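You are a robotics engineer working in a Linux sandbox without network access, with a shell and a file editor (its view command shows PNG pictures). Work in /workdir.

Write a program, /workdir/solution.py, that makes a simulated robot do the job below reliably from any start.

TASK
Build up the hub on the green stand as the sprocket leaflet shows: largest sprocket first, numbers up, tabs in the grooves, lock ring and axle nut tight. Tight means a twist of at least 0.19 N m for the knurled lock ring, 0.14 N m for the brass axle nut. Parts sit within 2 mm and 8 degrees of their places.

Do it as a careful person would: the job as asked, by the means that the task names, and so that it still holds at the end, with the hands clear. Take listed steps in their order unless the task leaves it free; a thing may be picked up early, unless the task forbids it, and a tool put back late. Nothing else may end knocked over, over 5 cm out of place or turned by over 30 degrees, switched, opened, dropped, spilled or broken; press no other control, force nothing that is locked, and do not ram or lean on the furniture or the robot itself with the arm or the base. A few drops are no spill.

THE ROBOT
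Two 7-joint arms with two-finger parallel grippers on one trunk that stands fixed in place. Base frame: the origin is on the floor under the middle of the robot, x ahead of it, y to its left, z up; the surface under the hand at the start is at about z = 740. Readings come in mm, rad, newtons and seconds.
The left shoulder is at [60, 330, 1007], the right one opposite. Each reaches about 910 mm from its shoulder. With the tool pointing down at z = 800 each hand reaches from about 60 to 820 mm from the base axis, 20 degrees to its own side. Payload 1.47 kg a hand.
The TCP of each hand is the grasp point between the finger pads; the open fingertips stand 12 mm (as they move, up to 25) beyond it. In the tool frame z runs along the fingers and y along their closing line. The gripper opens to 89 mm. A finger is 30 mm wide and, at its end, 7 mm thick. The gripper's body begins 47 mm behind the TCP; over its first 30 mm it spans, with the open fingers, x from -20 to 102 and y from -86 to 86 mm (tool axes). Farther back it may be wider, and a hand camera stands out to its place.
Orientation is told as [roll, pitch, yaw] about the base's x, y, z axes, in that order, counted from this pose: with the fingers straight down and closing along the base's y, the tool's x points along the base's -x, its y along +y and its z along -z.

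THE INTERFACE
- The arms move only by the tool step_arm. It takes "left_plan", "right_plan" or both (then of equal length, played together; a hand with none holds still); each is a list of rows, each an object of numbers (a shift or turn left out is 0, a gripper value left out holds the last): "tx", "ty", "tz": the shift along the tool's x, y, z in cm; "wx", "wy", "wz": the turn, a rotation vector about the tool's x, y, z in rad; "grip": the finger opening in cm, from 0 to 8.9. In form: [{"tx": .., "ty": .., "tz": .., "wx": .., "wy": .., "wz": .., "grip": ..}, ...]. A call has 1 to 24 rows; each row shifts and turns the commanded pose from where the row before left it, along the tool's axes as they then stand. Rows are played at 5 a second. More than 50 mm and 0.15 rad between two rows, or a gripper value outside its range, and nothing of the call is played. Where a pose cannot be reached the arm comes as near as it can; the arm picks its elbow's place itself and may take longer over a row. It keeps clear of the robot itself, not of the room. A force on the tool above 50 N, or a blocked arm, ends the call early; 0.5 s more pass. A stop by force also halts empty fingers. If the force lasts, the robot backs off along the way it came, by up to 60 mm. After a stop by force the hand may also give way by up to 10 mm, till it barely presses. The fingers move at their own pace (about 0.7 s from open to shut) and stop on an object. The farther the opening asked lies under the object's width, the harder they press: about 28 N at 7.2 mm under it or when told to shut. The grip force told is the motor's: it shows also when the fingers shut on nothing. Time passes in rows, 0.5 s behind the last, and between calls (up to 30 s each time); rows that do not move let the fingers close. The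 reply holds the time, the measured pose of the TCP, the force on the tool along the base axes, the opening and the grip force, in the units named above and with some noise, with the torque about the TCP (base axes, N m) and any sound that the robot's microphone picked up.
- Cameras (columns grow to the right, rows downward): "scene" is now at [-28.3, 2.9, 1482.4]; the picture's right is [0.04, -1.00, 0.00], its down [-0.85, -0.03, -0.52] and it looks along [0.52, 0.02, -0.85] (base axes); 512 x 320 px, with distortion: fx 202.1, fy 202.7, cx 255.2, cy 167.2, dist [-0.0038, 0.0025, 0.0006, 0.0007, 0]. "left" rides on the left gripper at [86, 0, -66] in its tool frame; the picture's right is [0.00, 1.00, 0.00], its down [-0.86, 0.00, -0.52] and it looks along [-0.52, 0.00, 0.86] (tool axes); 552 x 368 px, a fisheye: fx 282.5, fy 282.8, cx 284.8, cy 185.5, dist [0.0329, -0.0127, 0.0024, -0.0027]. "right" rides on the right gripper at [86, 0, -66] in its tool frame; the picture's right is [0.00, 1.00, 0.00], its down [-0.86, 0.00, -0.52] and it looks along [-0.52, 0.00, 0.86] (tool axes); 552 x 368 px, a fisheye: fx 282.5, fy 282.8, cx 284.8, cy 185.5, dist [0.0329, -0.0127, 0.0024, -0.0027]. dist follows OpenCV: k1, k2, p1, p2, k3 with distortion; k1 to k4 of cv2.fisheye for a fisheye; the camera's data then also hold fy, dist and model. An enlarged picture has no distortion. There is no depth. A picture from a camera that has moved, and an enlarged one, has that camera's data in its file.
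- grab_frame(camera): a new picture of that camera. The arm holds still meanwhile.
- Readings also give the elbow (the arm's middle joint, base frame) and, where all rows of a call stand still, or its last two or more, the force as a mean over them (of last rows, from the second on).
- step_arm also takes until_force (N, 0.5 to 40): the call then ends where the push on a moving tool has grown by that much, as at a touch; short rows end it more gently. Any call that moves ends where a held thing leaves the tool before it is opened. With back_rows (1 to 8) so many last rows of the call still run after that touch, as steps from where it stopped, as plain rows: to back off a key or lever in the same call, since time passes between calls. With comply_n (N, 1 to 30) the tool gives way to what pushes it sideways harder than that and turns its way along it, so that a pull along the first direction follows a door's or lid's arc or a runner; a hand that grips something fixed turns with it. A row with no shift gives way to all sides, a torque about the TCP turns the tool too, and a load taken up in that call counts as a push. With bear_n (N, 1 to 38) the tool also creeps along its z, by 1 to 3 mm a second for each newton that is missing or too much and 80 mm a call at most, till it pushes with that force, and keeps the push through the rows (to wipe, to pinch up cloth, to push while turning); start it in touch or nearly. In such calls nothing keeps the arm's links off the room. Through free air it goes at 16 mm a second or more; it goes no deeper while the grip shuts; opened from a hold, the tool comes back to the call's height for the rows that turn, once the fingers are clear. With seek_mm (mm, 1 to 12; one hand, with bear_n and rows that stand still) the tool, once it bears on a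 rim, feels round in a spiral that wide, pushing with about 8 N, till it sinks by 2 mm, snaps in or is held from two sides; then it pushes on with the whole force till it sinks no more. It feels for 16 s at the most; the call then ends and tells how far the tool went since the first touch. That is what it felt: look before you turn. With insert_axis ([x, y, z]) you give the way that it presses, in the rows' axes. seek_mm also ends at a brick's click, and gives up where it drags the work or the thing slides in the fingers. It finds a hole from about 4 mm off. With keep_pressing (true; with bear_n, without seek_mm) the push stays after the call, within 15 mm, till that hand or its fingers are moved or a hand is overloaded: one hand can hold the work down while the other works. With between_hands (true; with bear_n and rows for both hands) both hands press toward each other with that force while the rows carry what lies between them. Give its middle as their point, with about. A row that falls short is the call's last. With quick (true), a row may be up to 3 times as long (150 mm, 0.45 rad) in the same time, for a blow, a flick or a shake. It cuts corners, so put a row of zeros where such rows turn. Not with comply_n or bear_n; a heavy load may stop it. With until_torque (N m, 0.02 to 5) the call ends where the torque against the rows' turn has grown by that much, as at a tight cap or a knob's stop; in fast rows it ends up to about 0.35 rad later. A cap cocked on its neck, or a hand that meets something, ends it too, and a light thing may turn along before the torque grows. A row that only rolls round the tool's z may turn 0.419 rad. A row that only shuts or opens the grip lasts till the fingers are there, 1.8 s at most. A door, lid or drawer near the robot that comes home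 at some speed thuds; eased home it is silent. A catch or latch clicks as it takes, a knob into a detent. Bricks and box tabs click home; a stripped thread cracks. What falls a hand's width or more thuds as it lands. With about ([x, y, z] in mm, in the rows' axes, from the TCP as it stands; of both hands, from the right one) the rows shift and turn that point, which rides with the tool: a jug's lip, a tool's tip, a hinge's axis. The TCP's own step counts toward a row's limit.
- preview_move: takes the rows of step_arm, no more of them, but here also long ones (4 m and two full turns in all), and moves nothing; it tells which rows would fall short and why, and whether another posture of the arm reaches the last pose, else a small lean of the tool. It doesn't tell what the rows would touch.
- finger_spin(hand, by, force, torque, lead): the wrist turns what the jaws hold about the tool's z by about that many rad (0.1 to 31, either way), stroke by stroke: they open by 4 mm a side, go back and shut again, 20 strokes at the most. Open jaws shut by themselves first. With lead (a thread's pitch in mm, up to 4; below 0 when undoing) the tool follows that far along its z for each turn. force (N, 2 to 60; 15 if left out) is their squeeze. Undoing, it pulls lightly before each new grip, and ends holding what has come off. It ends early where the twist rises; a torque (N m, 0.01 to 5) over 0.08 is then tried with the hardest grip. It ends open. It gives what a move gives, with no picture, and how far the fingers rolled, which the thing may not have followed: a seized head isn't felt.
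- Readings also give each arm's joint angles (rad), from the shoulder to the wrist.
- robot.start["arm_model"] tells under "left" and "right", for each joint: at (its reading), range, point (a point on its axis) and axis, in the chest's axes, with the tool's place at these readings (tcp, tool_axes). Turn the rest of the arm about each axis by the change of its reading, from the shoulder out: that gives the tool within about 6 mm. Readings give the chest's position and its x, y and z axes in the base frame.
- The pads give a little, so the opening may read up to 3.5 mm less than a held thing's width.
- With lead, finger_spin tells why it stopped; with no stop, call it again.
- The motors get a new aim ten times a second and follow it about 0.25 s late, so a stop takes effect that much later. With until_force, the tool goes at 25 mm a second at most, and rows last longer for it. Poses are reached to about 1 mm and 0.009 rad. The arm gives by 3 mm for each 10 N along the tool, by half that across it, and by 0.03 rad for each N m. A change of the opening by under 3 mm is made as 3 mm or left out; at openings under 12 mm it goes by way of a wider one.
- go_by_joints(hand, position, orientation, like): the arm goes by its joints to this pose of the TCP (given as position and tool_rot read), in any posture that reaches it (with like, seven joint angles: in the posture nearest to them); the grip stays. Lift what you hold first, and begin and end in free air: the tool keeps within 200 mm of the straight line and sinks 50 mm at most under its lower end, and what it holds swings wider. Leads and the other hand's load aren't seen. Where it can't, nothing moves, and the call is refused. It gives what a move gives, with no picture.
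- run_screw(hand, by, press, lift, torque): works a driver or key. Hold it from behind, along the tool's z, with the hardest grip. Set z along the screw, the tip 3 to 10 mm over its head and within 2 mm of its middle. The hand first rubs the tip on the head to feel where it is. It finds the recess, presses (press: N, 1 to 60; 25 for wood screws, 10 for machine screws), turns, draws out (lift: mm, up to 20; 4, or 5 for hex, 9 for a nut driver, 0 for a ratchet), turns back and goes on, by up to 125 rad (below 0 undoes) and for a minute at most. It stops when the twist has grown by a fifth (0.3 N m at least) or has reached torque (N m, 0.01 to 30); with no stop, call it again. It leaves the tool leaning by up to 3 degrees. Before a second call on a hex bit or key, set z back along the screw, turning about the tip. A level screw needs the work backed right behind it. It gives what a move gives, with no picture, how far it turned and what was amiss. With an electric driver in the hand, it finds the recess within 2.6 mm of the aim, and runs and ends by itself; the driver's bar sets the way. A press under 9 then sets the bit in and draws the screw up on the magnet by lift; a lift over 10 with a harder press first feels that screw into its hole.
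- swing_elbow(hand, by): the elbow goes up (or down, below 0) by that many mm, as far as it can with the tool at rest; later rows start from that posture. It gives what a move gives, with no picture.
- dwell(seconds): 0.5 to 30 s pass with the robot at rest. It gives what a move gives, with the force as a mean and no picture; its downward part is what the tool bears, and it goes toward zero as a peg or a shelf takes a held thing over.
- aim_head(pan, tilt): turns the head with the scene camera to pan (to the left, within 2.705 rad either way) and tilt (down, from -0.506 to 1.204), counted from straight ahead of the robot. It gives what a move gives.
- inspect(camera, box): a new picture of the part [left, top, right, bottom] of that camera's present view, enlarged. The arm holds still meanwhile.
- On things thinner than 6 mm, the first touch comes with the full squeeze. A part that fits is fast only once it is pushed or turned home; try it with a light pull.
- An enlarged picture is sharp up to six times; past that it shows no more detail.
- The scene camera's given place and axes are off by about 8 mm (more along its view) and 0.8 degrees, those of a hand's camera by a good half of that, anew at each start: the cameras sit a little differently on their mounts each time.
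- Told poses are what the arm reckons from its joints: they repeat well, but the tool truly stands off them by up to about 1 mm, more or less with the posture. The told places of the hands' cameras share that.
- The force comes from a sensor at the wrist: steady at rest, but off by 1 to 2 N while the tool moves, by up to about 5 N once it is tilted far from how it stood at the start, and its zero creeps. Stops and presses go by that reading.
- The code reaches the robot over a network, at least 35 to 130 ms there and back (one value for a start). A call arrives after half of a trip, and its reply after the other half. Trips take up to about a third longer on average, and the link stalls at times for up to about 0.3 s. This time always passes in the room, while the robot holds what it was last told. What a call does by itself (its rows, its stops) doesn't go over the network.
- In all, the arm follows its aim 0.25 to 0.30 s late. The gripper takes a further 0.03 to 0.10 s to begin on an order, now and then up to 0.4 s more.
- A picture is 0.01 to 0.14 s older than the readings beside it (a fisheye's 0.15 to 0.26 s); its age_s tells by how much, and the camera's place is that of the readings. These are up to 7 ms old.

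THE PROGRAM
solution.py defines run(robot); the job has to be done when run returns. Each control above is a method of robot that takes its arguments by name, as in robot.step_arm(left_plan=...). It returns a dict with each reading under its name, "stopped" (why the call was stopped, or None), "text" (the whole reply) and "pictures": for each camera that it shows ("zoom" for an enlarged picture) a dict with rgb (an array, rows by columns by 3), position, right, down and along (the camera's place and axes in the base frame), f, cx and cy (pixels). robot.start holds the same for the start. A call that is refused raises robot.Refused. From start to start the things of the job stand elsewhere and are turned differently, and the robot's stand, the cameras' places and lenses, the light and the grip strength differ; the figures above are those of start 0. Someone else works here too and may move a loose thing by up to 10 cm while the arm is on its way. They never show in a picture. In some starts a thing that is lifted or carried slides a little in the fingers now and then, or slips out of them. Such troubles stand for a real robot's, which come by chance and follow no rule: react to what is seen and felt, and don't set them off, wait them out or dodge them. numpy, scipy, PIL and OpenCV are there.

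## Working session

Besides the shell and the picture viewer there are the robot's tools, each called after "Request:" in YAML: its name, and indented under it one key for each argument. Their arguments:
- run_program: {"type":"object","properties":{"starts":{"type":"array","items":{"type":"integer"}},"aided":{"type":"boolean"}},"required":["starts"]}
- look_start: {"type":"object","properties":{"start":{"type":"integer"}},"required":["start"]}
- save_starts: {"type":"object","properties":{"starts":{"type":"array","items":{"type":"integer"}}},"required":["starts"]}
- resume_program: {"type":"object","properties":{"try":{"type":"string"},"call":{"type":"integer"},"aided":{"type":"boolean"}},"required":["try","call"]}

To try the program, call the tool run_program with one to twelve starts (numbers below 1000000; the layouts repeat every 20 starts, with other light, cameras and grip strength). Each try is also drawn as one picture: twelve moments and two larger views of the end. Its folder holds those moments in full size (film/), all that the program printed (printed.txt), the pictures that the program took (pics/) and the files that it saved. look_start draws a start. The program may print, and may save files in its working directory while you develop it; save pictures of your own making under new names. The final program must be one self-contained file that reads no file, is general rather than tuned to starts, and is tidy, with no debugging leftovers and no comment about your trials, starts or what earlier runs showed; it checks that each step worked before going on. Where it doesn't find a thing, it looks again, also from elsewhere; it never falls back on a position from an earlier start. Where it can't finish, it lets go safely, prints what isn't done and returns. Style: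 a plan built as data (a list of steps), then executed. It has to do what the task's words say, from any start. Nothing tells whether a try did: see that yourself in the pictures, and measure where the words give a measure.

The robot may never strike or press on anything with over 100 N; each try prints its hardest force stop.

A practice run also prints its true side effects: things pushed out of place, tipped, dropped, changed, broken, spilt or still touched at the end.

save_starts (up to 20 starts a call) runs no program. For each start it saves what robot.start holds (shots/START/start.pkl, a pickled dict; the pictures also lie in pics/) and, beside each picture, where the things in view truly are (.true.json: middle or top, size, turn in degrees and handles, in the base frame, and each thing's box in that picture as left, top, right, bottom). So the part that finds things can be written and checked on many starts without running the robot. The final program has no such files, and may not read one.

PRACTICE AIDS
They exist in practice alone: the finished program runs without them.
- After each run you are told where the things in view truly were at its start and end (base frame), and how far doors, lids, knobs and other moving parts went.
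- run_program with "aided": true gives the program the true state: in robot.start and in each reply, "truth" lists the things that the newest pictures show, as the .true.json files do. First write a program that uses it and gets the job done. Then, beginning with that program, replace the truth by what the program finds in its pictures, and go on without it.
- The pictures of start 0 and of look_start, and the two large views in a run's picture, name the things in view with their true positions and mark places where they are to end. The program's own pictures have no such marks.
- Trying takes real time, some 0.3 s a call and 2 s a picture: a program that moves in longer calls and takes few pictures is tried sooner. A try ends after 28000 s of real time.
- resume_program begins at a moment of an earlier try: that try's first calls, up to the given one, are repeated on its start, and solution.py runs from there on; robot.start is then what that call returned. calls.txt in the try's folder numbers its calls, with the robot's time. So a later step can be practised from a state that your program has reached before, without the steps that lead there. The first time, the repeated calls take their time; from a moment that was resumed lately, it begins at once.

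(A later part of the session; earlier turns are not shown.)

```bash
cd /workdir && cat src/g_job.py
```

```text
# ---------------------------------------------------------------- the job

HOVER, CLOSE = 65.0, 25.0   # how far back from a grasp the hand takes its two looks
GENTLE, CREEP = 1.2, 0.4    # N and mm a row: a touch that does not swing a thin part in the fingers


@dataclass
class Hold:
    arm: Arm
    kind: Kind
    grasp: Grasp
    part: Pose      # in the tool frame
    origin: Pose    # where the part was taken from
    hub: Pose       # as this arm reckons it
    yaw: float = 0  # the part's turn on the hub


class Job:
    def __init__(self, robot, plan):
        self.link, self.plan, self.done = Link(robot), plan, 0
        self.head = Head(self.link)
        self.arms = [Arm(self.link, "left"), Arm(self.link, "right")]
        self.hub, self.hubs, self.head_error = None, {}, np.zeros(3)
        self.sightings, self.pegs, self.hold, self.working = [], [], None, None

    # ---- getting about

    def safe_height(self, tool):
        """The tool's height at which the hand, and what it holds, pass over the axle."""
        return self.hub.p[2] + AXLE_TOP + 14 - (hand_points(18) @ tool.R[2]).min()

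    def travel(self, arm, goal, opening=None):
        """Up, across and down to the goal, with the other arm out of the way."""
        if self.working not in (None, arm):
            self.park()
        self.working = arm
        way = [goal.at_height(max(goal.p[2], arm.aim.p[2])), goal]
        if np.linalg.norm((goal.p - arm.aim.p)[:2]) > 30 or np.linalg.norm(rotvec(goal.R @ arm.aim.R.T)) > 0.3:
            height = max(self.safe_height(arm.aim), self.safe_height(goal))
            way = [pose.at_height(max(height, pose.p[2])) for pose in (arm.aim, goal)] + [goal]
        arm.move(*way, opening=opening)

    def park(self):
        if self.working:
            self.travel(self.working, self.working.parking)
        self.working = None

    # ---- the hub

    def locate_stand(self):
        for aim in (None, (0.0, 1.0), (0.5, 0.95), (-0.5, 0.95), (0.0, 0.7)):
            if aim:
                self.head.aim(*aim)
            stand = find_stand(self.head.look())
            if stand is not None:
                return stand
        raise Trouble("the green stand is not to be seen")

    def measure_hub(self, arm):
        """Measures the hub as this arm reckons places, from another side if need be."""
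        shape = hub_shape()
        for heading in (1.57, 2.4, 3.14):
            axes, pose = tool_axes(arm.side * heading), self.hub
            if not self.hubs:
                self.travel(arm, Pose(pose.p + 110 * UP, axes))
                pose, support = find_hub(arm.look(pose([0, 0, -15]), 80), pose)
                if support < 0.5:
                    continue
            self.travel(arm, Pose(pose.p + 70 * UP, axes))
            view = arm.look(pose([0, 0, -10]), 45)
            pose, support = refine([(view, shape)], search(view, shape, pose, 4), [3, 3, 3, 0, 0, 0.05])
            if support > 0.5:
                self.hub = self.hubs[arm] = pose
                return
        raise Trouble("the hub is not seen clearly")

    def prepare(self):
        for arm in self.arms:
            arm.unfold()
        stand = self.locate_stand()
        self.hub = level(stand - STAND_TOP * UP)
        tiles = self.head_tiles()
        for arm in self.arms:
            self.travel(arm, Pose(self.hub.p + [-60, arm.side * 60, 130], tool_axes(arm.side * math.pi / 2)))
            arm.calibrate()
            self.measure_hub(arm)
        self.head_error = (stand - self.hub.p) * [1, 1, 0]
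        self.survey(tiles, self.view_behind(self.arms[1]))

    def stack(self, count):
        """The first parts of the plan in their places, as tubes in the hub's frame."""
        return [(0, step.kind.radius, step.seat, step.top) for step in self.plan[:count]]

    def bulk(self, count):
        """The stand and the hub with so many parts on, as tubes in the hub's frame."""
        return [(0, 60, BOARD, STAND_TOP), (0, 29, STAND_TOP, SHOULDER)] + HUB_COLUMNS + self.stack(count)

    # ---- finding parts

    def head_tiles(self):
        corners = [[(x + i * 260, y + j * 350, BOARD) for i in (0, 1) for j in (0, 1)] for x in (-250, -10) for y in (-500, -170, 160)]
        views = [self.head.look(self.hub(tile) + self.head_error) for tile in corners]
        return [view for view in views if view]

    def view_behind(self, arm):
        """A view of the board behind the stand, which the hub hides from the head."""
        away = np.append(self.hub.p[:2], 0) / np.linalg.norm(self.hub.p[:2])
        self.travel(arm, Pose(self.hub.p + 60 * away + 80 * UP, tool_axes(math.pi + math.atan2(away[1], away[0]), 0.25)), opening=89)
        return arm.look(self.hub([0, 0, BOARD]) + 95 * away, 110)

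    def survey(self, tiles, behind):
        kinds = [step.kind for step in self.plan[self.done:]]
        plane = self.hub * Pose([0, 0, BOARD + 13])
        for view in tiles:
            view.camera = view.camera + -self.head_error
        for view in tiles + [behind]:
            for _, radius, low, high in self.bulk(self.done)[1:]:
                view.hide(self.hub(np.vstack([arc(radius, z, spacing=4)[0] for z in (low, high)])))
        self.sightings = spot_parts(Map(tiles, plane, (240, 490), 0.7), kinds)
        self.sightings += spot_parts(Map([behind], plane * Pose([90, 0, 0]), 110, 0.5), kinds)
        for sighting in self.sightings:
            if self.hub.inv(sighting.pose.p)[0] > BOARD_HIGH[0] + 6:
                sighting.score *= 0.6
        self.sightings.sort(key=lambda s: -s.score)

    def look_again(self):
        self.park()
        self.survey(self.head_tiles(), self.view_behind(self.arms[1]))

    def likeliest(self, kind):
        """The sighting to go for. Like parts are taken from left to right."""
        seen = [s for s in self.sightings if s.kind is kind]
        clear = [s for s in seen if s.score > 0.8 * seen[0].score and s.score > 0.6]
        return max(clear, key=lambda s: s.pose.p[1]) if clear and kind is SPACER else next(iter(seen), None)

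    def forget(self, sighting):
        self.sightings = [s for s in self.sightings
                          if s.kind is not sighting.kind or np.linalg.norm((s.pose.p - sighting.pose.p)[:2]) > s.kind.radius]

    # ---- choosing a grasp

    def loose_things(self):
        """The parts still on the board and the empty pegs, as columns."""
        return self.pegs + [(*s.pose.p[:2], s.kind.radius, 0, s.pose.p[2]) for s in self.sightings
                            if s.score > 0.45 or s is self.likeliest(s.kind)]

    def room(self, points, spare, built):
        """How far the points keep from the hub with so many parts on, from the loose things but the
        one at `spare`, and from the leaflet and clutter that slope up behind the board."""
        x, y, z = self.hub.p
        columns = [(x, y, radius, z + low, z + high) for _, radius, low, high in self.bulk(built)]
        columns += [column for column in self.loose_things() if math.dist(column[:2], spare[:2]) > column[2]]
        ahead, _, up = self.hub.inv(points).T
        return min(clearance(points, columns), (0.7 * (BOARD_HIGH[0] + up - BOARD - ahead)).min())

    def ground_clearance(self, points):
        """How far the points keep from the board and the table."""
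        points = self.hub.inv(points)
        beside = np.maximum(BOARD_LOW - points[:, :2], points[:, :2] - BOARD_HIGH).max(1)
        return min(np.maximum(beside, points[:, 2] - BOARD).min(), points[:, 2].min() - TABLE)

    @staticmethod
    def way_in(tool, grasp, distance):
        return tool + distance * (-tool.R[:, 2] if grasp.lean else UP)

    def swept(self, tool, grasp):
        """Points that the hand passes on its way to the grasp."""
        way = [self.way_in(tool, grasp, distance) for distance in np.linspace(0, HOVER, 6)]
        hand = hand_points(grasp.opening)
        return np.vstack([pose(hand) for pose in way + [way[-1] + rise * UP for rise in (20, 40, 60)]])

    def choose_grasp(self, kind, pose, built, stay=1):
        """The arm and grasp that leave the most room and are the most natural, and that room."""
        options = []
        for grasp in tumbled_grasps(pose) if kind is SLEEVE and pose.tilt > 0.2 else kind.grasps:
            tool = pose * grasp.tool
            sight = np.linspace(tool(CAMERA_MOUNT.p), pose.p + 25 * UP, 15)
            room = min(self.room(np.vstack([self.swept(tool, grasp), sight]), pose.p, built), 12)
            ground = min(self.ground_clearance(tool(hand_points(grasp.opening))), 2)
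            natural = 2.2 if tool.R[2, 0] > 0.7 else math.pi / 2
            for arm in self.arms:
                cost = 2 * abs(arm.side * arm.heading(tool) - natural) + 0.03 * max(0.0, -arm.side * pose.p[1])
                cost += 8 * grasp.lean + 0.3 * abs(grasp.tool.inv.p[0]) + stay * (arm is not self.working)
                options.append((room + 6 * ground - cost, arm, grasp, room))
        for _, arm, grasp, room in sorted(options, key=lambda option: -option[0]):
            way = [self.way_in(pose * grasp.tool, grasp, distance) for distance in (150, 0)]
            if all(map(arm.reaches, way)) and (arm.posture_for(way[1])[0][3] < 3.05 or arm.follows(*way)):
                return arm, grasp, room
        raise Trouble(f"the {kind.name} is out of reach")

    # ---- picking

    def first_look(self, view, kind, guess):
        """The pose of a part that stands on its peg, or on the board or the table, or leans somewhere."""
        tops = [BOARD + kind.perch, BOARD + kind.height, TABLE + kind.height]
        guesses = [along_sight(view, level(guess.p), self.hub.p[2] + top - guess.p[2]) for top in tops]
        pose, support = best_of(fit_part(view, kind, start, 20) for start in guesses)
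        if support < 0.6:
            tilts = (0.3, 0.55, 0.8, math.pi / 2) if kind is SLEEVE else (0.15, 0.3)
            pose, support = best_of([(pose, support)] + [fit_part(view, kind, start, 20, tilt) for tilt in tilts for start in guesses[::2]])
        note("look", kind.name, pose.p, pose.yaw, pose.tilt, support)
        if support < 0.4:
            raise Trouble(f"the {kind.name} is not where it was seen")
        return pose

    @staticmethod
    def second_look(far, near, kind, pose):
        """The part's pose from both looks, which together tell its height."""
        pairs, tilt = [(far, kind.shape), (near, kind.shape)], 0.1 if pose.tilt > 0.06 else 0.01
        pose, both = best_of(refine(pairs, along_sight(far, pose, rise), leeway(kind, 3, 2, tilt)) for rise in range(-9, 10, 3))
        pose, support = refine(pairs[1:], pose, leeway(kind, 1, 0.01, 0.002))
        note("again", pose.p, pose.yaw, pose.tilt, both, support)
        if support < 0.35:
            raise Trouble(f"the {kind.name} is no longer where it was")
        return pose if pose.tilt > 0.06 else level(pose.p, pose.yaw)

    def pick(self, kind):
        sighting = self.likeliest(kind)
        if sighting is None:
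            raise Trouble(f"the {kind.name} is not to be seen")
        pose = sighting.pose
        self.forget(sighting)
        arm, grasp, _ = self.choose_grasp(kind, pose, self.done)
        self.travel(arm, self.way_in(pose * grasp.tool, grasp, HOVER), opening=min(89, grasp.opening + 20))
        far = arm.look(pose.p, kind.radius + 22)
        self.close_in(kind, self.first_look(far, kind, pose), far)

    def close_in(self, kind, pose, far):
        """Picks up a part that has been seen once."""
        arm, grasp, room = self.choose_grasp(kind, pose, self.done, stay=10)
        note("grasp", arm.name, arm.heading(pose * grasp.tool), grasp.lean, grasp.tool.inv.p, room)
        self.travel(arm, self.way_in(pose * grasp.tool, grasp, HOVER), opening=grasp.opening)
        arm.move(self.way_in(pose * grasp.tool, grasp, CLOSE))
        self.take(arm, kind, grasp, self.second_look(far, arm.look(pose.p, kind.radius + 9), kind, pose))

    def take(self, arm, kind, grasp, pose):
        tool = pose * grasp.tool
        arm.move(self.way_in(tool, grasp, 14))
        if arm.feel(tool, 3):
            arm.move(arm.aim.at_height(arm.pose.p[2] + 0.4 + fingertip(grasp.width) - fingertip(grasp.opening)))
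        if abs(arm.grip(grasp.width - 8) - grasp.width + 0.5) > 2.5:
            raise Trouble(f"the fingers did not close on the {kind.name} as they should")
        self.hold = Hold(arm, kind, grasp, arm.pose.inv * pose, pose, self.hubs[arm])
        if pose.p[2] > self.hub.p[2] + BOARD + kind.perch - 3:
            self.pegs.append((*pose.p[:2], min(kind.radius, 24), 0, pose.p[2]))
        if self.feel(arm.aim + 10 * UP, 12):
            raise Trouble(f"the {kind.name} does not come free")
        arm.move(self.way_in(arm.aim, grasp, HOVER - 10))

    def gripping(self):
        return abs(self.hold.arm.opening - self.hold.grasp.width) < 4

    def feel(self, goal, force, step=2.0):
        """A guarded move with a part in the fingers."""
        touched = self.hold.arm.feel(goal, force, step)
        if not self.gripping():
            raise Trouble(f"the {self.hold.kind.name} slipped out")
        return touched

    def let_go(self):
        arm, grasp = self.hold.arm, self.hold.grasp
        self.hold = None
        arm.grip(grasp.opening)
        arm.move(arm.aim + 45 * UP, step=20)

    # ---- setting aside

    def free_spot(self):
        """The tool's pose that has the held part, as it is turned now, on a free piece of the board."""
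        hold, arm, things = self.hold, self.hold.arm, self.loose_things()
        lying = arm.aim * hold.part
        foot = lying([0, 0, -hold.kind.height]) - hold.kind.radius * math.sin(lying.tilt) * UP
        spots = [self.hub([x, y, BOARD]) for x in np.arange(BOARD_LOW[0] + 35, BOARD_HIGH[0] - 60, 15)
                 for y in range(-300, 301, 15) if 180 < math.hypot(x, y) < 300]
        spots.sort(key=lambda spot: 0.02 * np.linalg.norm(spot - foot) - min(clearance(spot[None], things), hold.kind.radius + 25))
        for spot in spots:
            tool = arm.aim + (spot - foot)
            if self.room(self.swept(tool, hold.grasp), [0, 0], self.done) > 6 and arm.reaches(tool):
                return tool
        raise Trouble(f"there is no free place for the {hold.kind.name}")

    def put_down(self, tool):
        hold, arm = self.hold, self.hold.arm
        self.travel(arm, tool + 12 * UP)
        self.feel(tool + -2 * UP, 3, step=1.5)
        self.sightings.insert(0, Sighting(hold.kind, arm.pose * hold.part, 1.0))
        self.let_go()

    def clear_sleeve(self):
        """Moves the sleeve away if the sprockets would overhang it."""
        sighting = self.likeliest(SLEEVE)
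        if sighting and self.choose_grasp(SLEEVE, sighting.pose, len(self.plan))[2] < 12:
            self.pick(SLEEVE)
            self.put_down(self.free_spot())

    # ---- fitting

    def over_hub(self, height, shift=(0, 0), twist=0.0):
        """The tool's pose that has the held part on the hub's axis, its underside at this height."""
        hold = self.hold
        return hold.hub * level([*shift, height + hold.kind.height], hold.yaw + twist) * hold.part.inv

    def underside(self):
        """Where the middle of the held part's underside is, in the hub's frame."""
        hold = self.hold
        return (hold.hub.inv * hold.arm.pose * hold.part)([0, 0, -hold.kind.height])

    def choose_turn(self):
        """Turns the part as little as its tabs and the arm's reach allow."""
        hold, arm = self.hold, self.hold.arm
        if hold.kind is SLEEVE and hold.part.inv(CAMERA_MOUNT.p)[2] < -SLEEVE.height / 2:
            hold.part = hold.part * Pose([0, 0, -SLEEVE.height], turn(x=math.pi))
        yaws = [(hold.hub.inv * hold.origin).yaw]
        if hold.kind.keyed:
            yaws = [yaws[0] - wrap(yaws[0], 2 * math.pi / 3)]
        hold.yaw = 0.0
        natural = arm.side * math.pi / 2 - arm.heading(self.over_hub(0))
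        others = sorted(spins(3 if hold.kind.keyed else hold.kind.corners or 24), key=lambda yaw: abs(wrap(yaw - natural)))
        for hold.yaw in others if hold.kind is SLEEVE else yaws + others:
            if all(arm.reaches(self.over_hub(height)) for height in (SHOULDER / 2, AXLE_TOP + 40)):
                return
        raise Trouble(f"the hub is out of reach with the {hold.kind.name}")

    def look_at_held(self):
        """Looks how the part lies in the fingers. Returns the view and what it shows of the hub's top."""
        hold, arm, kind = self.hold, self.hold.arm, self.hold.kind
        expected, height = arm.pose * hold.part, self.underside()[2]
        view = arm.look(expected([0, 0, -8 * (kind.radius < 15)]), max(kind.radius + 8, 28))
        shape = unhidden(kind.shape, HUB_COLUMNS, hold.hub.inv * expected)
        pose, support = refine([(view, shape)], expected, leeway(kind, 2, 0.05 if kind is SLEEVE else 1, 0.03))
        if support < 0.55:
            pose, support = best_of([(pose, support)] + [
                refine([(view, shape)], search(view, shape, expected * Pose([0, 0, rise]), 10, self.slides(expected)), leeway(kind, 3, 3, 0.1))
                for rise in (0, -3, -6, 3)])
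        change = arm.pose.inv * pose
        note("held", change.p - hold.part.p, rotvec(change.R @ hold.part.R.T) * 57.3, support)
        if support < 0.35:
            raise Trouble(f"the {kind.name} is not seen in the fingers")
        hold.part = arm.pose.inv * pose
        cover = (kind.bore - 0.5, kind.radius + 1, height, height + kind.height)
        return view, unhidden(hub_top_shape, HUB_COLUMNS + self.stack(self.done) + [cover])

    def slides(self, pose):
        """How a part at this pose may have swung about the closing line of the fingers."""
        axis = pose.R.T @ self.hold.arm.pose.R[:, 1]
        return [Pose(R=turn(*angle * axis)) for angle in np.arange(-0.4, 0.41, 0.05)]

    def aim_at_hub(self, *looks):
        """Finds the hub's axis in the same pictures that showed the part."""
        hub, support = refine(looks, search(*looks[0], self.hold.hub, 2), [1, 1, 0.02, 0, 0, 0], (4, 3, 2, 2))
        note("hub", hub.p - self.hubs[self.hold.arm].p, support)
        if support > 0.4:
            self.hold.hub = hub

    def offer(self, step):
        """Sets the held part on the mouth of its shaft, a little askew so that it cannot go on. The
        touch tells the height, and with that a picture tells just where the axis is."""
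        hold, arm = self.hold, self.hold.arm
        self.choose_turn()
        self.travel(arm, self.over_hub(AXLE_TOP + 6))
        above = self.look_at_held()
        self.aim_at_hub(above)
        aside = (hold.hub.inv * arm.aim).R[:2, 1] * (2.2 if step.mouth == 0 else 3.5)
        askew = ((0, 0), 0.15) if step.kind.keyed else (aside, 0.0)
        if step.mouth < AXLE_TOP:
            arm.move(self.over_hub(AXLE_TOP + 6))
            if self.feel(self.over_hub(THREAD_TOP + 4), 3, step=4) or step.mouth == 0 and self.feel(self.over_hub(3), 3, step=1.5):
                raise Trouble(f"the {step.kind.name} does not pass the thread")
        arm.move(self.over_hub(step.mouth + 3, *askew))
        if not self.feel(self.over_hub(step.mouth - 4, *askew), GENTLE, CREEP):
            raise Trouble(f"the {step.kind.name} did not meet the hub")
        touching = self.look_at_held()
        note("rim", self.underside())
        hold.hub = hold.hub + (self.underside()[2] - step.mouth) * UP
        self.aim_at_hub(touching, *([above] if step.mouth > 0 else []))

    def enter(self, step):
        """Brings the held part onto its shaft, pecking round the mouth till it goes on."""
        self.offer(step)
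        arm = self.hold.arm
        facing = arm.heading(arm.aim) - self.hold.hub.yaw
        rings = [[polar(radius, facing + angle)[:2] for angle in np.radians([0, 180, 60, 240, 120, 300])] for radius in (0.5, 1.0)]
        for count, shift in enumerate(np.array([(0, 0), (0, 0), *rings[0], *rings[1]])):
            if count % 4 == 3:
                self.aim_at_hub(self.look_at_held())
            here = self.underside()
            arm.move(self.over_hub(here[2] + 1.5, here[:2], wrap(self.twist())), self.over_hub(here[2] + 1.5, shift))
            touched = self.feel(self.over_hub(max(step.seat - 1.5, step.mouth - 4), shift), GENTLE, CREEP)
            note("peck", shift, touched, self.underside())
            if self.underside()[2] < max(step.mouth - 1.9, step.seat + 0.5):
                return shift
        raise Trouble(f"the {step.kind.name} does not go onto the hub")

    def twist(self):
        hold = self.hold
        return (hold.hub.inv * hold.arm.pose * hold.part).yaw - hold.yaw

    def slide_on(self, step):
        """Lowers the part till it or the fingers come to rest, easing it where it rubs."""
        shift = self.enter(step) / 2
        hold, arm = self.hold, self.hold.arm
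        overhang = self.underside()[2] - (hold.hub.inv * arm.pose)(hand_points(hold.grasp.width))[:, 2].min()
        for _ in range(4):
            if self.underside()[2] < step.seat + max(overhang, 0) + 1:
                break
            self.feel(self.over_hub(step.seat - 0.5, shift), 2.5, step=1.2)
            shift = self.underside()[:2]
            note("down", self.underside(), step.seat, overhang)
        self.let_go()

    def screw_on(self, step):
        shift = self.enter(step) / 2
        self.feel(self.over_hub(step.seat - 1, shift), 3, step=1)
        note("thread", self.underside(), step.seat)
        arm, start = self.hold.arm, self.hold.arm.pose.p[2]
        turned = 0.0
        for _ in range(5):
            reply = self.link("finger_spin", hand=arm.name, by=31, torque=step.torque, lead=1.0)
            turned += reply["fingers rolled"]
            arm.unwind()
            note("spun", turned / 6.283, self.underside())
            if reply["stopped"]:
                break
            arm.move(arm.aim.at_height(start - turned / (2 * math.pi)))
        self.let_go()

    def seen_on_hub(self, step):
        """The pose of the part wherever it has stayed on its shaft, or None; and the view of it."""
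        arm, kind = self.working, step.kind
        hub, span = self.hubs[arm], step.mouth - step.seat
        view = arm.look(hub([0, 0, step.top + span / 2]), kind.radius + 8 + span / 3)

        def fit(rise, tilt):
            place = Pose([0, 0, step.top + rise])
            shape = unhidden(kind.shape, HUB_COLUMNS, place)
            return refine([(view, shape)], fit_part(view, kind, hub * place, 2, tilt, shape)[0], leeway(kind, 1, 1, 0.1), (3, 2, 2))

        pose, support = fit(0, 0)
        if support < 0.6:
            pose, support = best_of([(pose, support)] + [fit(rise, tilt) for rise in np.arange(2, span + 13, 4) for tilt in (0, 0.2)])
        note("seat", kind.name, (hub.inv * pose).p - [0, 0, step.top], pose.tilt * 57.3, (hub.inv * pose).yaw * 57.3, support)
        return pose if support > 0.4 else None, view

    def is_home(self, step, pose):
        place = self.hubs[self.working].inv * pose
        askew = step.kind.keyed and abs(wrap(place.yaw, 2 * math.pi / 3)) > 0.08
        return abs(place.p[2] - step.top) < 2 and place.tilt < 0.05 and not askew

    def fit(self, step):
        """Carries out one step of the plan and checks it, trying again where it goes wrong."""
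        for _ in range(6):
            try:
                if not self.hold:
                    self.pick(step.kind)
                (self.screw_on if step.torque else self.slide_on)(step)
                pose, view = self.seen_on_hub(step)
                if pose is None:
                    raise Trouble(f"the {step.kind.name} is not on the hub")
                if self.is_home(step, pose):
                    return True
                note("TROUBLE not home")
                if step.torque:
                    return True
                self.close_in(step.kind, pose, view)
            except Trouble as trouble:
                note("TROUBLE", trouble)
                self.recover()
        return False

    def recover(self):
        if self.hold and self.gripping():
            self.hold.arm.move(self.hold.arm.aim + 45 * UP, step=10)
            return
        self.hold = None
        arm = self.working
        arm.grip(min(89, arm.opening + 14))
        arm.move(arm.aim + 45 * UP, step=20)
        self.look_again()

    def carry_out(self):
        self.prepare()
        try:
            self.clear_sleeve()
        except Trouble as trouble:
            note("TROUBLE", trouble)
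            self.recover()
        for step in self.plan:
            note("=====", self.done, step.kind.name)
            if not self.fit(step):
                print("gave up at", step.kind.name)
                break
            self.done += 1
        self.park()


def run(robot):
    Job(robot, build_plan()).carry_out()
```

```bash
cd /workdir && cat src/c_vision.py src/d_robot.py
```

```text
# ---------------------------------------------------------------- seeing

class View:
    """An undistorted picture with the pose of its camera. `hidden` marks pixels to ignore."""

    def __init__(self, picture, camera):
        self.rgb = np.asarray(picture["rgb"])
        self.f, self.centre = picture["f"], np.array([picture["cx"], picture["cy"]])
        self.camera = camera
        self.tone = np.sqrt(self.rgb.astype(np.float32) / 255 + 0.02)
        self.smooth = cv2.GaussianBlur(self.tone, (0, 0), 1.0)
        self.hidden = np.zeros(self.rgb.shape[:2], np.uint8)

    def pixels(self, points):
        q = self.camera.inv(points)
        return self.centre + self.f * q[..., :2] / np.maximum(q[..., 2:], 1.0)

    def hide(self, corners):
        hull = cv2.convexHull(np.round(self.pixels(corners)).astype(np.int32))
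        cv2.fillConvexPoly(self.hidden, hull, 1)

    def shows(self, uv, margin=3):
        height, width = self.hidden.shape
        u, v = np.round(uv).astype(int)[..., 0], np.round(uv).astype(int)[..., 1]
        inside = (u >= margin) & (u < width - margin) & (v >= margin) & (v < height - margin)
        return inside & (self.hidden[np.clip(v, 0, height - 1), np.clip(u, 0, width - 1)] == 0)

    def edges_near(self, uv, normal, reach):
        """For each pixel: the distance along its normal to the likeliest edge, how clear that
        edge is (0 to 1), and whether the picture grows lighter (+1) or darker (-1) there."""
        steps = np.arange(-reach - 1, reach + 1.01, 0.5)
        along = normal[:, ::-1] * [1, -1]
        line = uv[:, None] + steps[None, :, None] * normal[:, None]
        profile = sum(sample(self.smooth, line + k * along[:, None]) for k in (-1.5, 0, 1.5)) / 3
        slope = profile[:, 2:] - profile[:, :-2]
        rise = slope.sum(2)
        strength = np.linalg.norm(slope, axis=2)
        left, mid, right = strength[:, :-2], strength[:, 1:-1], strength[:, 2:]
        steps, clear = steps[2:-2], mid / (mid + 0.02)
        merit = clear * ((mid >= left) & (mid > right)) * np.exp(-0.5 * (steps / reach) ** 2)
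        pick = np.arange(len(uv)), merit.argmax(1)
        bend = np.minimum((left + right - 2 * mid)[pick], -1e-6)
        offset = steps[pick[1]] + np.clip(0.25 * (left - right)[pick] / bend, -0.3, 0.3)
        return offset, clear[pick] * (merit[pick] > 0), np.sign(rise[:, 1:-1][pick])


def sample(image, uv):
    uv = uv.astype(np.float32)
    return cv2.remap(image, uv[..., 0], uv[..., 1], cv2.INTER_LINEAR, borderMode=cv2.BORDER_REPLICATE)


class Map:
    """Views laid onto the xy plane of a pose, as a field of edge directions."""

    def __init__(self, views, plane, half, cell):
        self.plane, self.cell = plane, cell
        self.eye = plane.inv(views[0].camera.p)
        self.half = np.ceil(np.broadcast_to(half, 2) / cell).astype(int)
        x, y = np.meshgrid(*(np.arange(-n, n + 1) * cell for n in self.half))
        points = plane(np.stack([x, y, 0 * x], -1))
        self.rgb = np.zeros(x.shape + (3,), np.float32)
        self.field = np.zeros(x.shape + (2,), np.float32)
        for view in views:
            uv = view.pixels(points)
            seen = view.shows(uv)
            blur = 0.5 * cell * view.f / np.linalg.norm(view.camera.p - plane.p)
            tone = sample(cv2.GaussianBlur(view.tone, (0, 0), max(blur, 0.5)), uv)
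            gx, gy = (cv2.Sobel(tone, cv2.CV_32F, i, 1 - i) / 8 for i in (1, 0))
            field = np.stack([(gx * gx - gy * gy).sum(2), 2 * (gx * gy).sum(2)], -1)
            field /= (gx * gx + gy * gy).sum(2, keepdims=True) + 0.018 ** 2
            self.field[seen], self.rgb[seen] = field[seen], sample(view.rgb, uv)[seen]

    def match(self, shape):
        """How well the shape's edges lie on the map's, for each place of its origin. The shape
        is drawn as the camera would see it in the middle."""
        (points, tangents), eye = shape(self.eye), self.eye
        ends = [eye[:2] + (q - eye)[:, :2] * (eye[2] / (eye[2] - q[:, 2:])) for q in (points, points + 0.1 * tangents)]
        angle = 2 * np.arctan2(*(ends[1] - ends[0]).T[::-1])
        cells = np.round(ends[0] / self.cell).astype(int)
        size = np.abs(cells).max(initial=1)
        stamp = np.zeros((2 * size + 1, 2 * size + 1, 2), np.float32)
        np.add.at(stamp, tuple((cells + size).T[::-1]), -np.stack([np.cos(angle), np.sin(angle)], 1) / max(len(cells), 1))
        return sum(cv2.filter2D(self.field[..., k], -1, stamp[..., k], borderType=cv2.BORDER_CONSTANT) for k in (0, 1))

    def pose(self, column, row):
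        return self.plane * Pose([*(np.array([column, row]) - self.half) * self.cell, 0])


def search(view, shape, guess, spread, variants=(Pose(),)):
    """The best place for the shape in the plane of `guess`, within `spread` mm, and the best of its variants."""
    radius = np.linalg.norm(shape(guess.inv(view.camera.p))[0], axis=1).max(initial=1)
    chart = Map([view], guess, radius + spread, float(np.clip((radius + spread) / 110, 0.3, 0.7)))
    n = int(spread / chart.cell)
    low, best = chart.half[0] - n, (-1.0, guess)
    for variant in variants:
        scores = chart.match(posed(shape, variant))[low:low + 2 * n + 1, low:low + 2 * n + 1]
        _, score, _, (column, row) = cv2.minMaxLoc(scores)
        if score > best[0]:
            best = score, chart.pose(column + low, row + low) * variant
    return best[1]


def best_of(fits):
    return max(fits, key=lambda fit: fit[1])


def refine(pairs, pose, slack, reaches=(7, 5, 3, 2, 2)):
    """Fits the pose of a thing to (view, shape) pairs. `slack` is how far it may go along and
    about its own axes (mm, rad). Returns the pose and the share of its edges that are seen."""
    moved, glare, support = np.zeros(6), 0.0, 0.0
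    stiffness = np.diag(np.append(1 / np.maximum(slack, 1e-6) ** 2, 4.0))
    for reach in reaches:
        rows, offsets, clears = [], [], []
        for view, shape in pairs:
            points, tangents = shape(pose.inv(view.camera.p))
            shown = view.shows(view.pixels(pose(points)), reach + 3)
            points, tangents = points[shown], tangents[shown]
            if len(points) < 12:
                return pose, 0.0
            uv = view.pixels(pose(points))
            normal = (view.pixels(pose(points + 0.01 * tangents)) - uv)[:, ::-1] * [1, -1]
            normal /= np.linalg.norm(normal, axis=1, keepdims=True) + 1e-12
            offset, clear, rise = view.edges_near(uv, normal, reach)
            pull = np.stack([((view.pixels(pose(points + 0.01 * axis)) - uv) * normal).sum(1) * 100
                             for axis in np.eye(3)], 1)
            rows.append(np.column_stack([pull, np.cross(points, pull), rise]))
            offsets.append(offset), clears.append(clear)
        rows, offset, clear = np.vstack(rows), np.concatenate(offsets), np.concatenate(clears)
        step = np.append(np.zeros(6), glare)
        for width in reach * np.array([0.6, 0.4, 0.3, 0.25]):
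            weight = clear ** 2 / (1 + ((offset - rows @ step) / width) ** 2) ** 2
            step = np.linalg.solve(rows.T * weight @ rows + stiffness,
                                   rows.T * weight @ offset - stiffness @ np.append(moved, 0))
        pose, moved, glare = pose * Pose(step[:3], turn(*step[3:6])), moved + step[:6], step[6]
        support = float(np.mean(np.exp(-0.5 * (offset - rows @ step) ** 2) * (clear > 0.3)))
    return pose, support


def hand_view(picture, tool, mount, opening):
    """A hand camera's view, with the fingers masked."""
    view = View(picture, tool * mount)
    tip, y = fingertip(opening), opening / 2
    for side in (-1, 1):
        for xs, ys, zs in (((-15.5, 15.5), (y - 0.3, y + 7.3), (tip - 40, tip)),
                           ((-12, 13), (y + 1, y + 16), (tip - 42, tip - 10)),
                           ((-12, 14), (y - 3, y + 26), (-47, tip - 36))):
            view.hide(tool([(a, side * b, c) for a in xs for b in ys for c in zs]))
    return view


def fit_mount(picture, opening):
    """Where a hand's camera truly sits, from a picture of its own fingers, and how well that fits."""
    view, shape = View(picture, CAMERA_MOUNT), finger_shape(opening)
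    facing = Pose([0, 0, fingertip(opening)], turn(y=0.75 * math.pi))
    best, jitter = (Pose(), 0.0), np.random.default_rng(0)
    for depth in range(-15, 16, 3):
        seen = search(view, posed(shape, facing.inv), facing * Pose([0, 0, depth]), 18)
        for k in range(5):
            nudge = Pose(jitter.normal(0, 0.3, 3), turn(*jitter.normal(0, 0.01, 3)))
            start = (seen if k < 3 else best[0] * facing) * nudge * facing.inv
            fit = refine([(view, shape)], start, [10, 10, 10, 0.02, 0.02, 0.02], (6, 4, 3, 2, 2, 1.5))
            best = best_of([best, fit])
    return best[0].inv * CAMERA_MOUNT, best[1]


# ---------------------------------------------------------------- the robot

class Trouble(Exception):
    """A step did not go as it should."""


class Link:
    """Calls the robot's controls and keeps the newest value of each reading."""

    def __init__(self, robot):
        self.robot, self.reply = robot, robot.start

    def __call__(self, control, **arguments):
        try:
            reply = getattr(self.robot, control)(**arguments)
        except self.robot.Refused as refusal:
            raise Trouble(f"{control} was refused: {refusal}")
        self.reply = {**self.reply, **reply}
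        return reply


class Head:
    def __init__(self, link):
        self.link, self.whole = link, link.robot.start["pictures"]["scene"]

    @staticmethod
    def camera(picture):
        return Pose(picture["position"], np.column_stack([picture[k] for k in ("right", "down", "along")]))

    def aim(self, pan, tilt):
        self.link("aim_head", pan=pan, tilt=tilt)
        self.whole = self.link("grab_frame", camera="scene")["pictures"]["scene"]

    def look(self, points=None):
        """An enlarged view of the points, or of all that the camera sees. None if they lie outside it."""
        size = np.array(self.whole["rgb"].shape[1::-1])
        low, high = np.zeros(2), size
        if points is not None:
            uv = View(self.whole, self.camera(self.whole)).pixels(points)
            low, high = np.clip(uv.min(0), 0, size), np.clip(uv.max(0), 0, size)
        if min(high - low) < 12:
            return None
        picture = self.link("inspect", camera="scene", box=[int(v) for v in (*low, *high)])["pictures"]["zoom"]
        return View(picture, self.camera(picture))


class Arm:
    def __init__(self, link, name):
        self.link, self.name, self.side = link, name, 1 if name == "left" else -1
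        self.lens, self.model = link.robot.start["pictures"][name], link.robot.start["arm_model"][name]
        self.mount, self.aim, self.rests = CAMERA_MOUNT, self.pose, 1

    def reading(self, name):
        return np.array(self.link.reply[f"{self.name}_{name}"], float)

    @property
    def pose(self):
        return Pose(self.reading("position"), Rotation.from_euler("xyz", self.reading("tool_rot")).as_matrix() @ TOOL_DOWN)

    @property
    def opening(self):
        return float(self.reading("grip_width"))

    def heading(self, tool):
        """The tool's yaw, counted so that the wrist never turns through its end stop."""
        middle = 2.4 * self.side
        return middle + wrap(math.atan2(-tool.R[0, 1], tool.R[1, 1]) - middle)

    def rows_through(self, goals, step, swing=0.14):
        """Rows along the straight ways from goal to goal, and the pose that they command. They are
        rounded as the robot rounds them, and each makes up for the rounding of the one before."""
        aim, rows = self.aim, []
        for goal in goals:
            start = aim
            spin = self.heading(goal) - self.heading(start)
            lean = rotvec((turn(z=spin) @ start.R).T @ goal.R)
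            count = math.ceil(max(np.linalg.norm(goal.p - start.p) / step, (abs(spin) + np.linalg.norm(lean)) / swing, 0.5))
            for share in np.arange(1, count + 1) / count:
                row = aim.inv * Pose(start.p + share * (goal.p - start.p), turn(z=share * spin) @ start.R @ turn(*share * lean))
                shift, twist = np.round(row.p, 1), np.round(rotvec(row.R), 3)
                rows.append(dict(zip(("tx", "ty", "tz", "wx", "wy", "wz"), map(float, [*shift / 10, *twist]))))
                aim = aim * Pose(shift, turn(*twist))
        return rows, aim

    def play(self, rows, **stops):
        """Plays the rows and returns why they were stopped, or None."""
        for first in range(0, len(rows), 24):
            stopped = self.link("step_arm", **{f"{self.name}_plan": rows[first:first + 24]}, **stops)["stopped"]
            if stopped:
                return stopped
        return None

    def move(self, *goals, step=45.0, opening=None):
        """Goes through free air, from goal to goal, and comes to rest. The poses reached scatter
        about the commanded ones, so their running mean keeps `aim` true."""
        rows, self.aim = self.rows_through(goals, step)
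        if opening is not None:
            rows[0]["grip"] = round(opening / 10, 2)
        stopped = self.play(rows + [{}, {}])
        miss = self.aim.inv * self.pose
        if stopped or np.linalg.norm(miss.p) > 5 or np.linalg.norm(rotvec(miss.R)) > 0.04:
            self.aim, self.rests = self.pose, 1
            raise Trouble(f"the {self.name} arm did not get there: {stopped or 'out of reach'}")
        self.rests = min(self.rests + 1, 4)
        self.aim = self.aim * Pose(miss.p / self.rests, turn(*rotvec(miss.R) / self.rests))

    def feel(self, goal, force, step=2.0):
        """Goes towards the goal and tells whether a touch stopped it."""
        start = self.aim
        rows, self.aim = self.rows_through([goal], step)
        if not self.play(rows, until_force=force):
            return False
        way = self.aim.p - start.p
        self.aim, self.rests = Pose(start.p + way * ((self.pose.p - start.p) @ way) / (way @ way), self.aim.R), 1
        return True

    def grip(self, opening):
        self.play([{"grip": round(opening / 10, 2)}, {}, {}])
        return self.opening

    def unwind(self):
        """Rolls the wrist back to the middle of its range."""
        roll = self.side * self.reading("joint angles")[6]
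        count = math.ceil(abs(roll) / 0.4 + 1e-9)
        self.play([{"wz": round(roll / count, 3)}] * count + [{}, {}])
        self.aim = self.pose

    def posture_for(self, goal):
        """Joint angles for the goal with the elbow up, and how far they leave the tool from it."""
        bearing = self.side * -math.atan2(goal.p[1] - self.model["point"][0][1], goal.p[0] - self.model["point"][0][0])
        angles = np.array([bearing + 0.3, 0, -0.3, 1.9, 0, 1.2, wrap(bearing + self.side * self.heading(goal) - math.pi)])
        chest = Pose(self.link.reply["chest position"], np.transpose(self.link.reply["chest axes"]))
        for _ in range(30):
            frame, joints = chest, []
            for angle, at, point, axis in zip(angles, self.model["at"], self.model["point"], self.model["axis"]):
                joints.append((frame(point), frame.R @ axis))
                frame = frame * Pose(point, turn(*np.multiply(axis, angle - at))) * Pose(np.negative(point))
            tool = frame * Pose(self.model["tcp"], np.transpose(self.model["tool_axes"]))
            slopes = np.array([[*np.cross(axis, tool.p - point), *300 * axis] for point, axis in joints]).T
            slopes[:, 2] = 0
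            miss = np.append(goal.p - tool.p, 300 * rotvec(goal.R @ tool.R.T))
            change = slopes.T @ np.linalg.solve(slopes @ slopes.T + 100 * np.eye(6), miss)
            angles += change * min(1.0, 0.3 / (np.abs(change).max() + 1e-9))
        return angles, np.linalg.norm(miss)

    def reaches(self, goal):
        """Whether the arm gets to the goal in its working posture, away from the wrist's end stops."""
        angles, miss = self.posture_for(goal)
        low, high = np.transpose(self.model["range"])
        return miss < 1 and 0.6 < angles[3] < high[3] - 0.015 and all(((low + 0.25 < angles) & (angles < high - 0.25))[4:])

    def follows(self, *goals):
        """Whether the robot's own preview finds the way through the goals in reach."""
        reply = self.link("preview_move", **{f"{self.name}_plan": self.rows_through(goals, 200, 0.8)[0]})
        return "fall short" not in reply["text"]

    @property
    def parking(self):
        return Pose([280, 480 * self.side, 1020], tool_axes(self.side * 1.571))

    def unfold(self):
        """Goes to the parking place by the joints, into the posture that it works in."""
        self.link("go_by_joints", hand=self.name, position=self.parking.p.tolist(),
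                  orientation=[0.0, 0.0, self.side * 1.571], like=self.posture_for(self.parking)[0].tolist())
        self.aim = self.parking

    def picture(self, point, radius):
        """An enlarged picture of what lies within `radius` of the point."""
        x, y, z = (self.pose * self.mount).inv(point)
        height, width = self.lens["rgb"].shape[:2]
        scale = self.lens["f"] * math.atan2(math.hypot(x, y), z) / (math.hypot(x, y) + 1e-9)
        half = float(np.clip(self.lens["f"] * radius / math.hypot(x, y, z), 46, height / 2))
        u = np.clip(self.lens["cx"] + scale * x, half, width - half)
        v = np.clip(self.lens["cy"] + scale * y, half, height - half)
        box = [int(round(edge)) for edge in (u - half, v - half, u + half, v + half)]
        return self.link("inspect", camera=self.name, box=box)["pictures"]["zoom"]

    def look(self, point, radius):
        picture = self.picture(point, radius)
        return hand_view(picture, self.pose, self.mount, self.opening)

    def calibrate(self):
        """Finds the camera's true place on the hand from pictures of the fingers."""
        fits = []
        for opening in (30, 60, 89):
            self.grip(opening)
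            picture = self.picture(self.pose([0, 0, fingertip(opening) - 8]), 24 + 0.55 * opening)
            fits.append(fit_mount(picture, self.opening))
        good = [mount for mount, support in fits if support > 0.75]
        if not good:
            raise Trouble(f"the {self.name} camera does not show its fingers clearly")
        self.mount = mean_pose(good)
```

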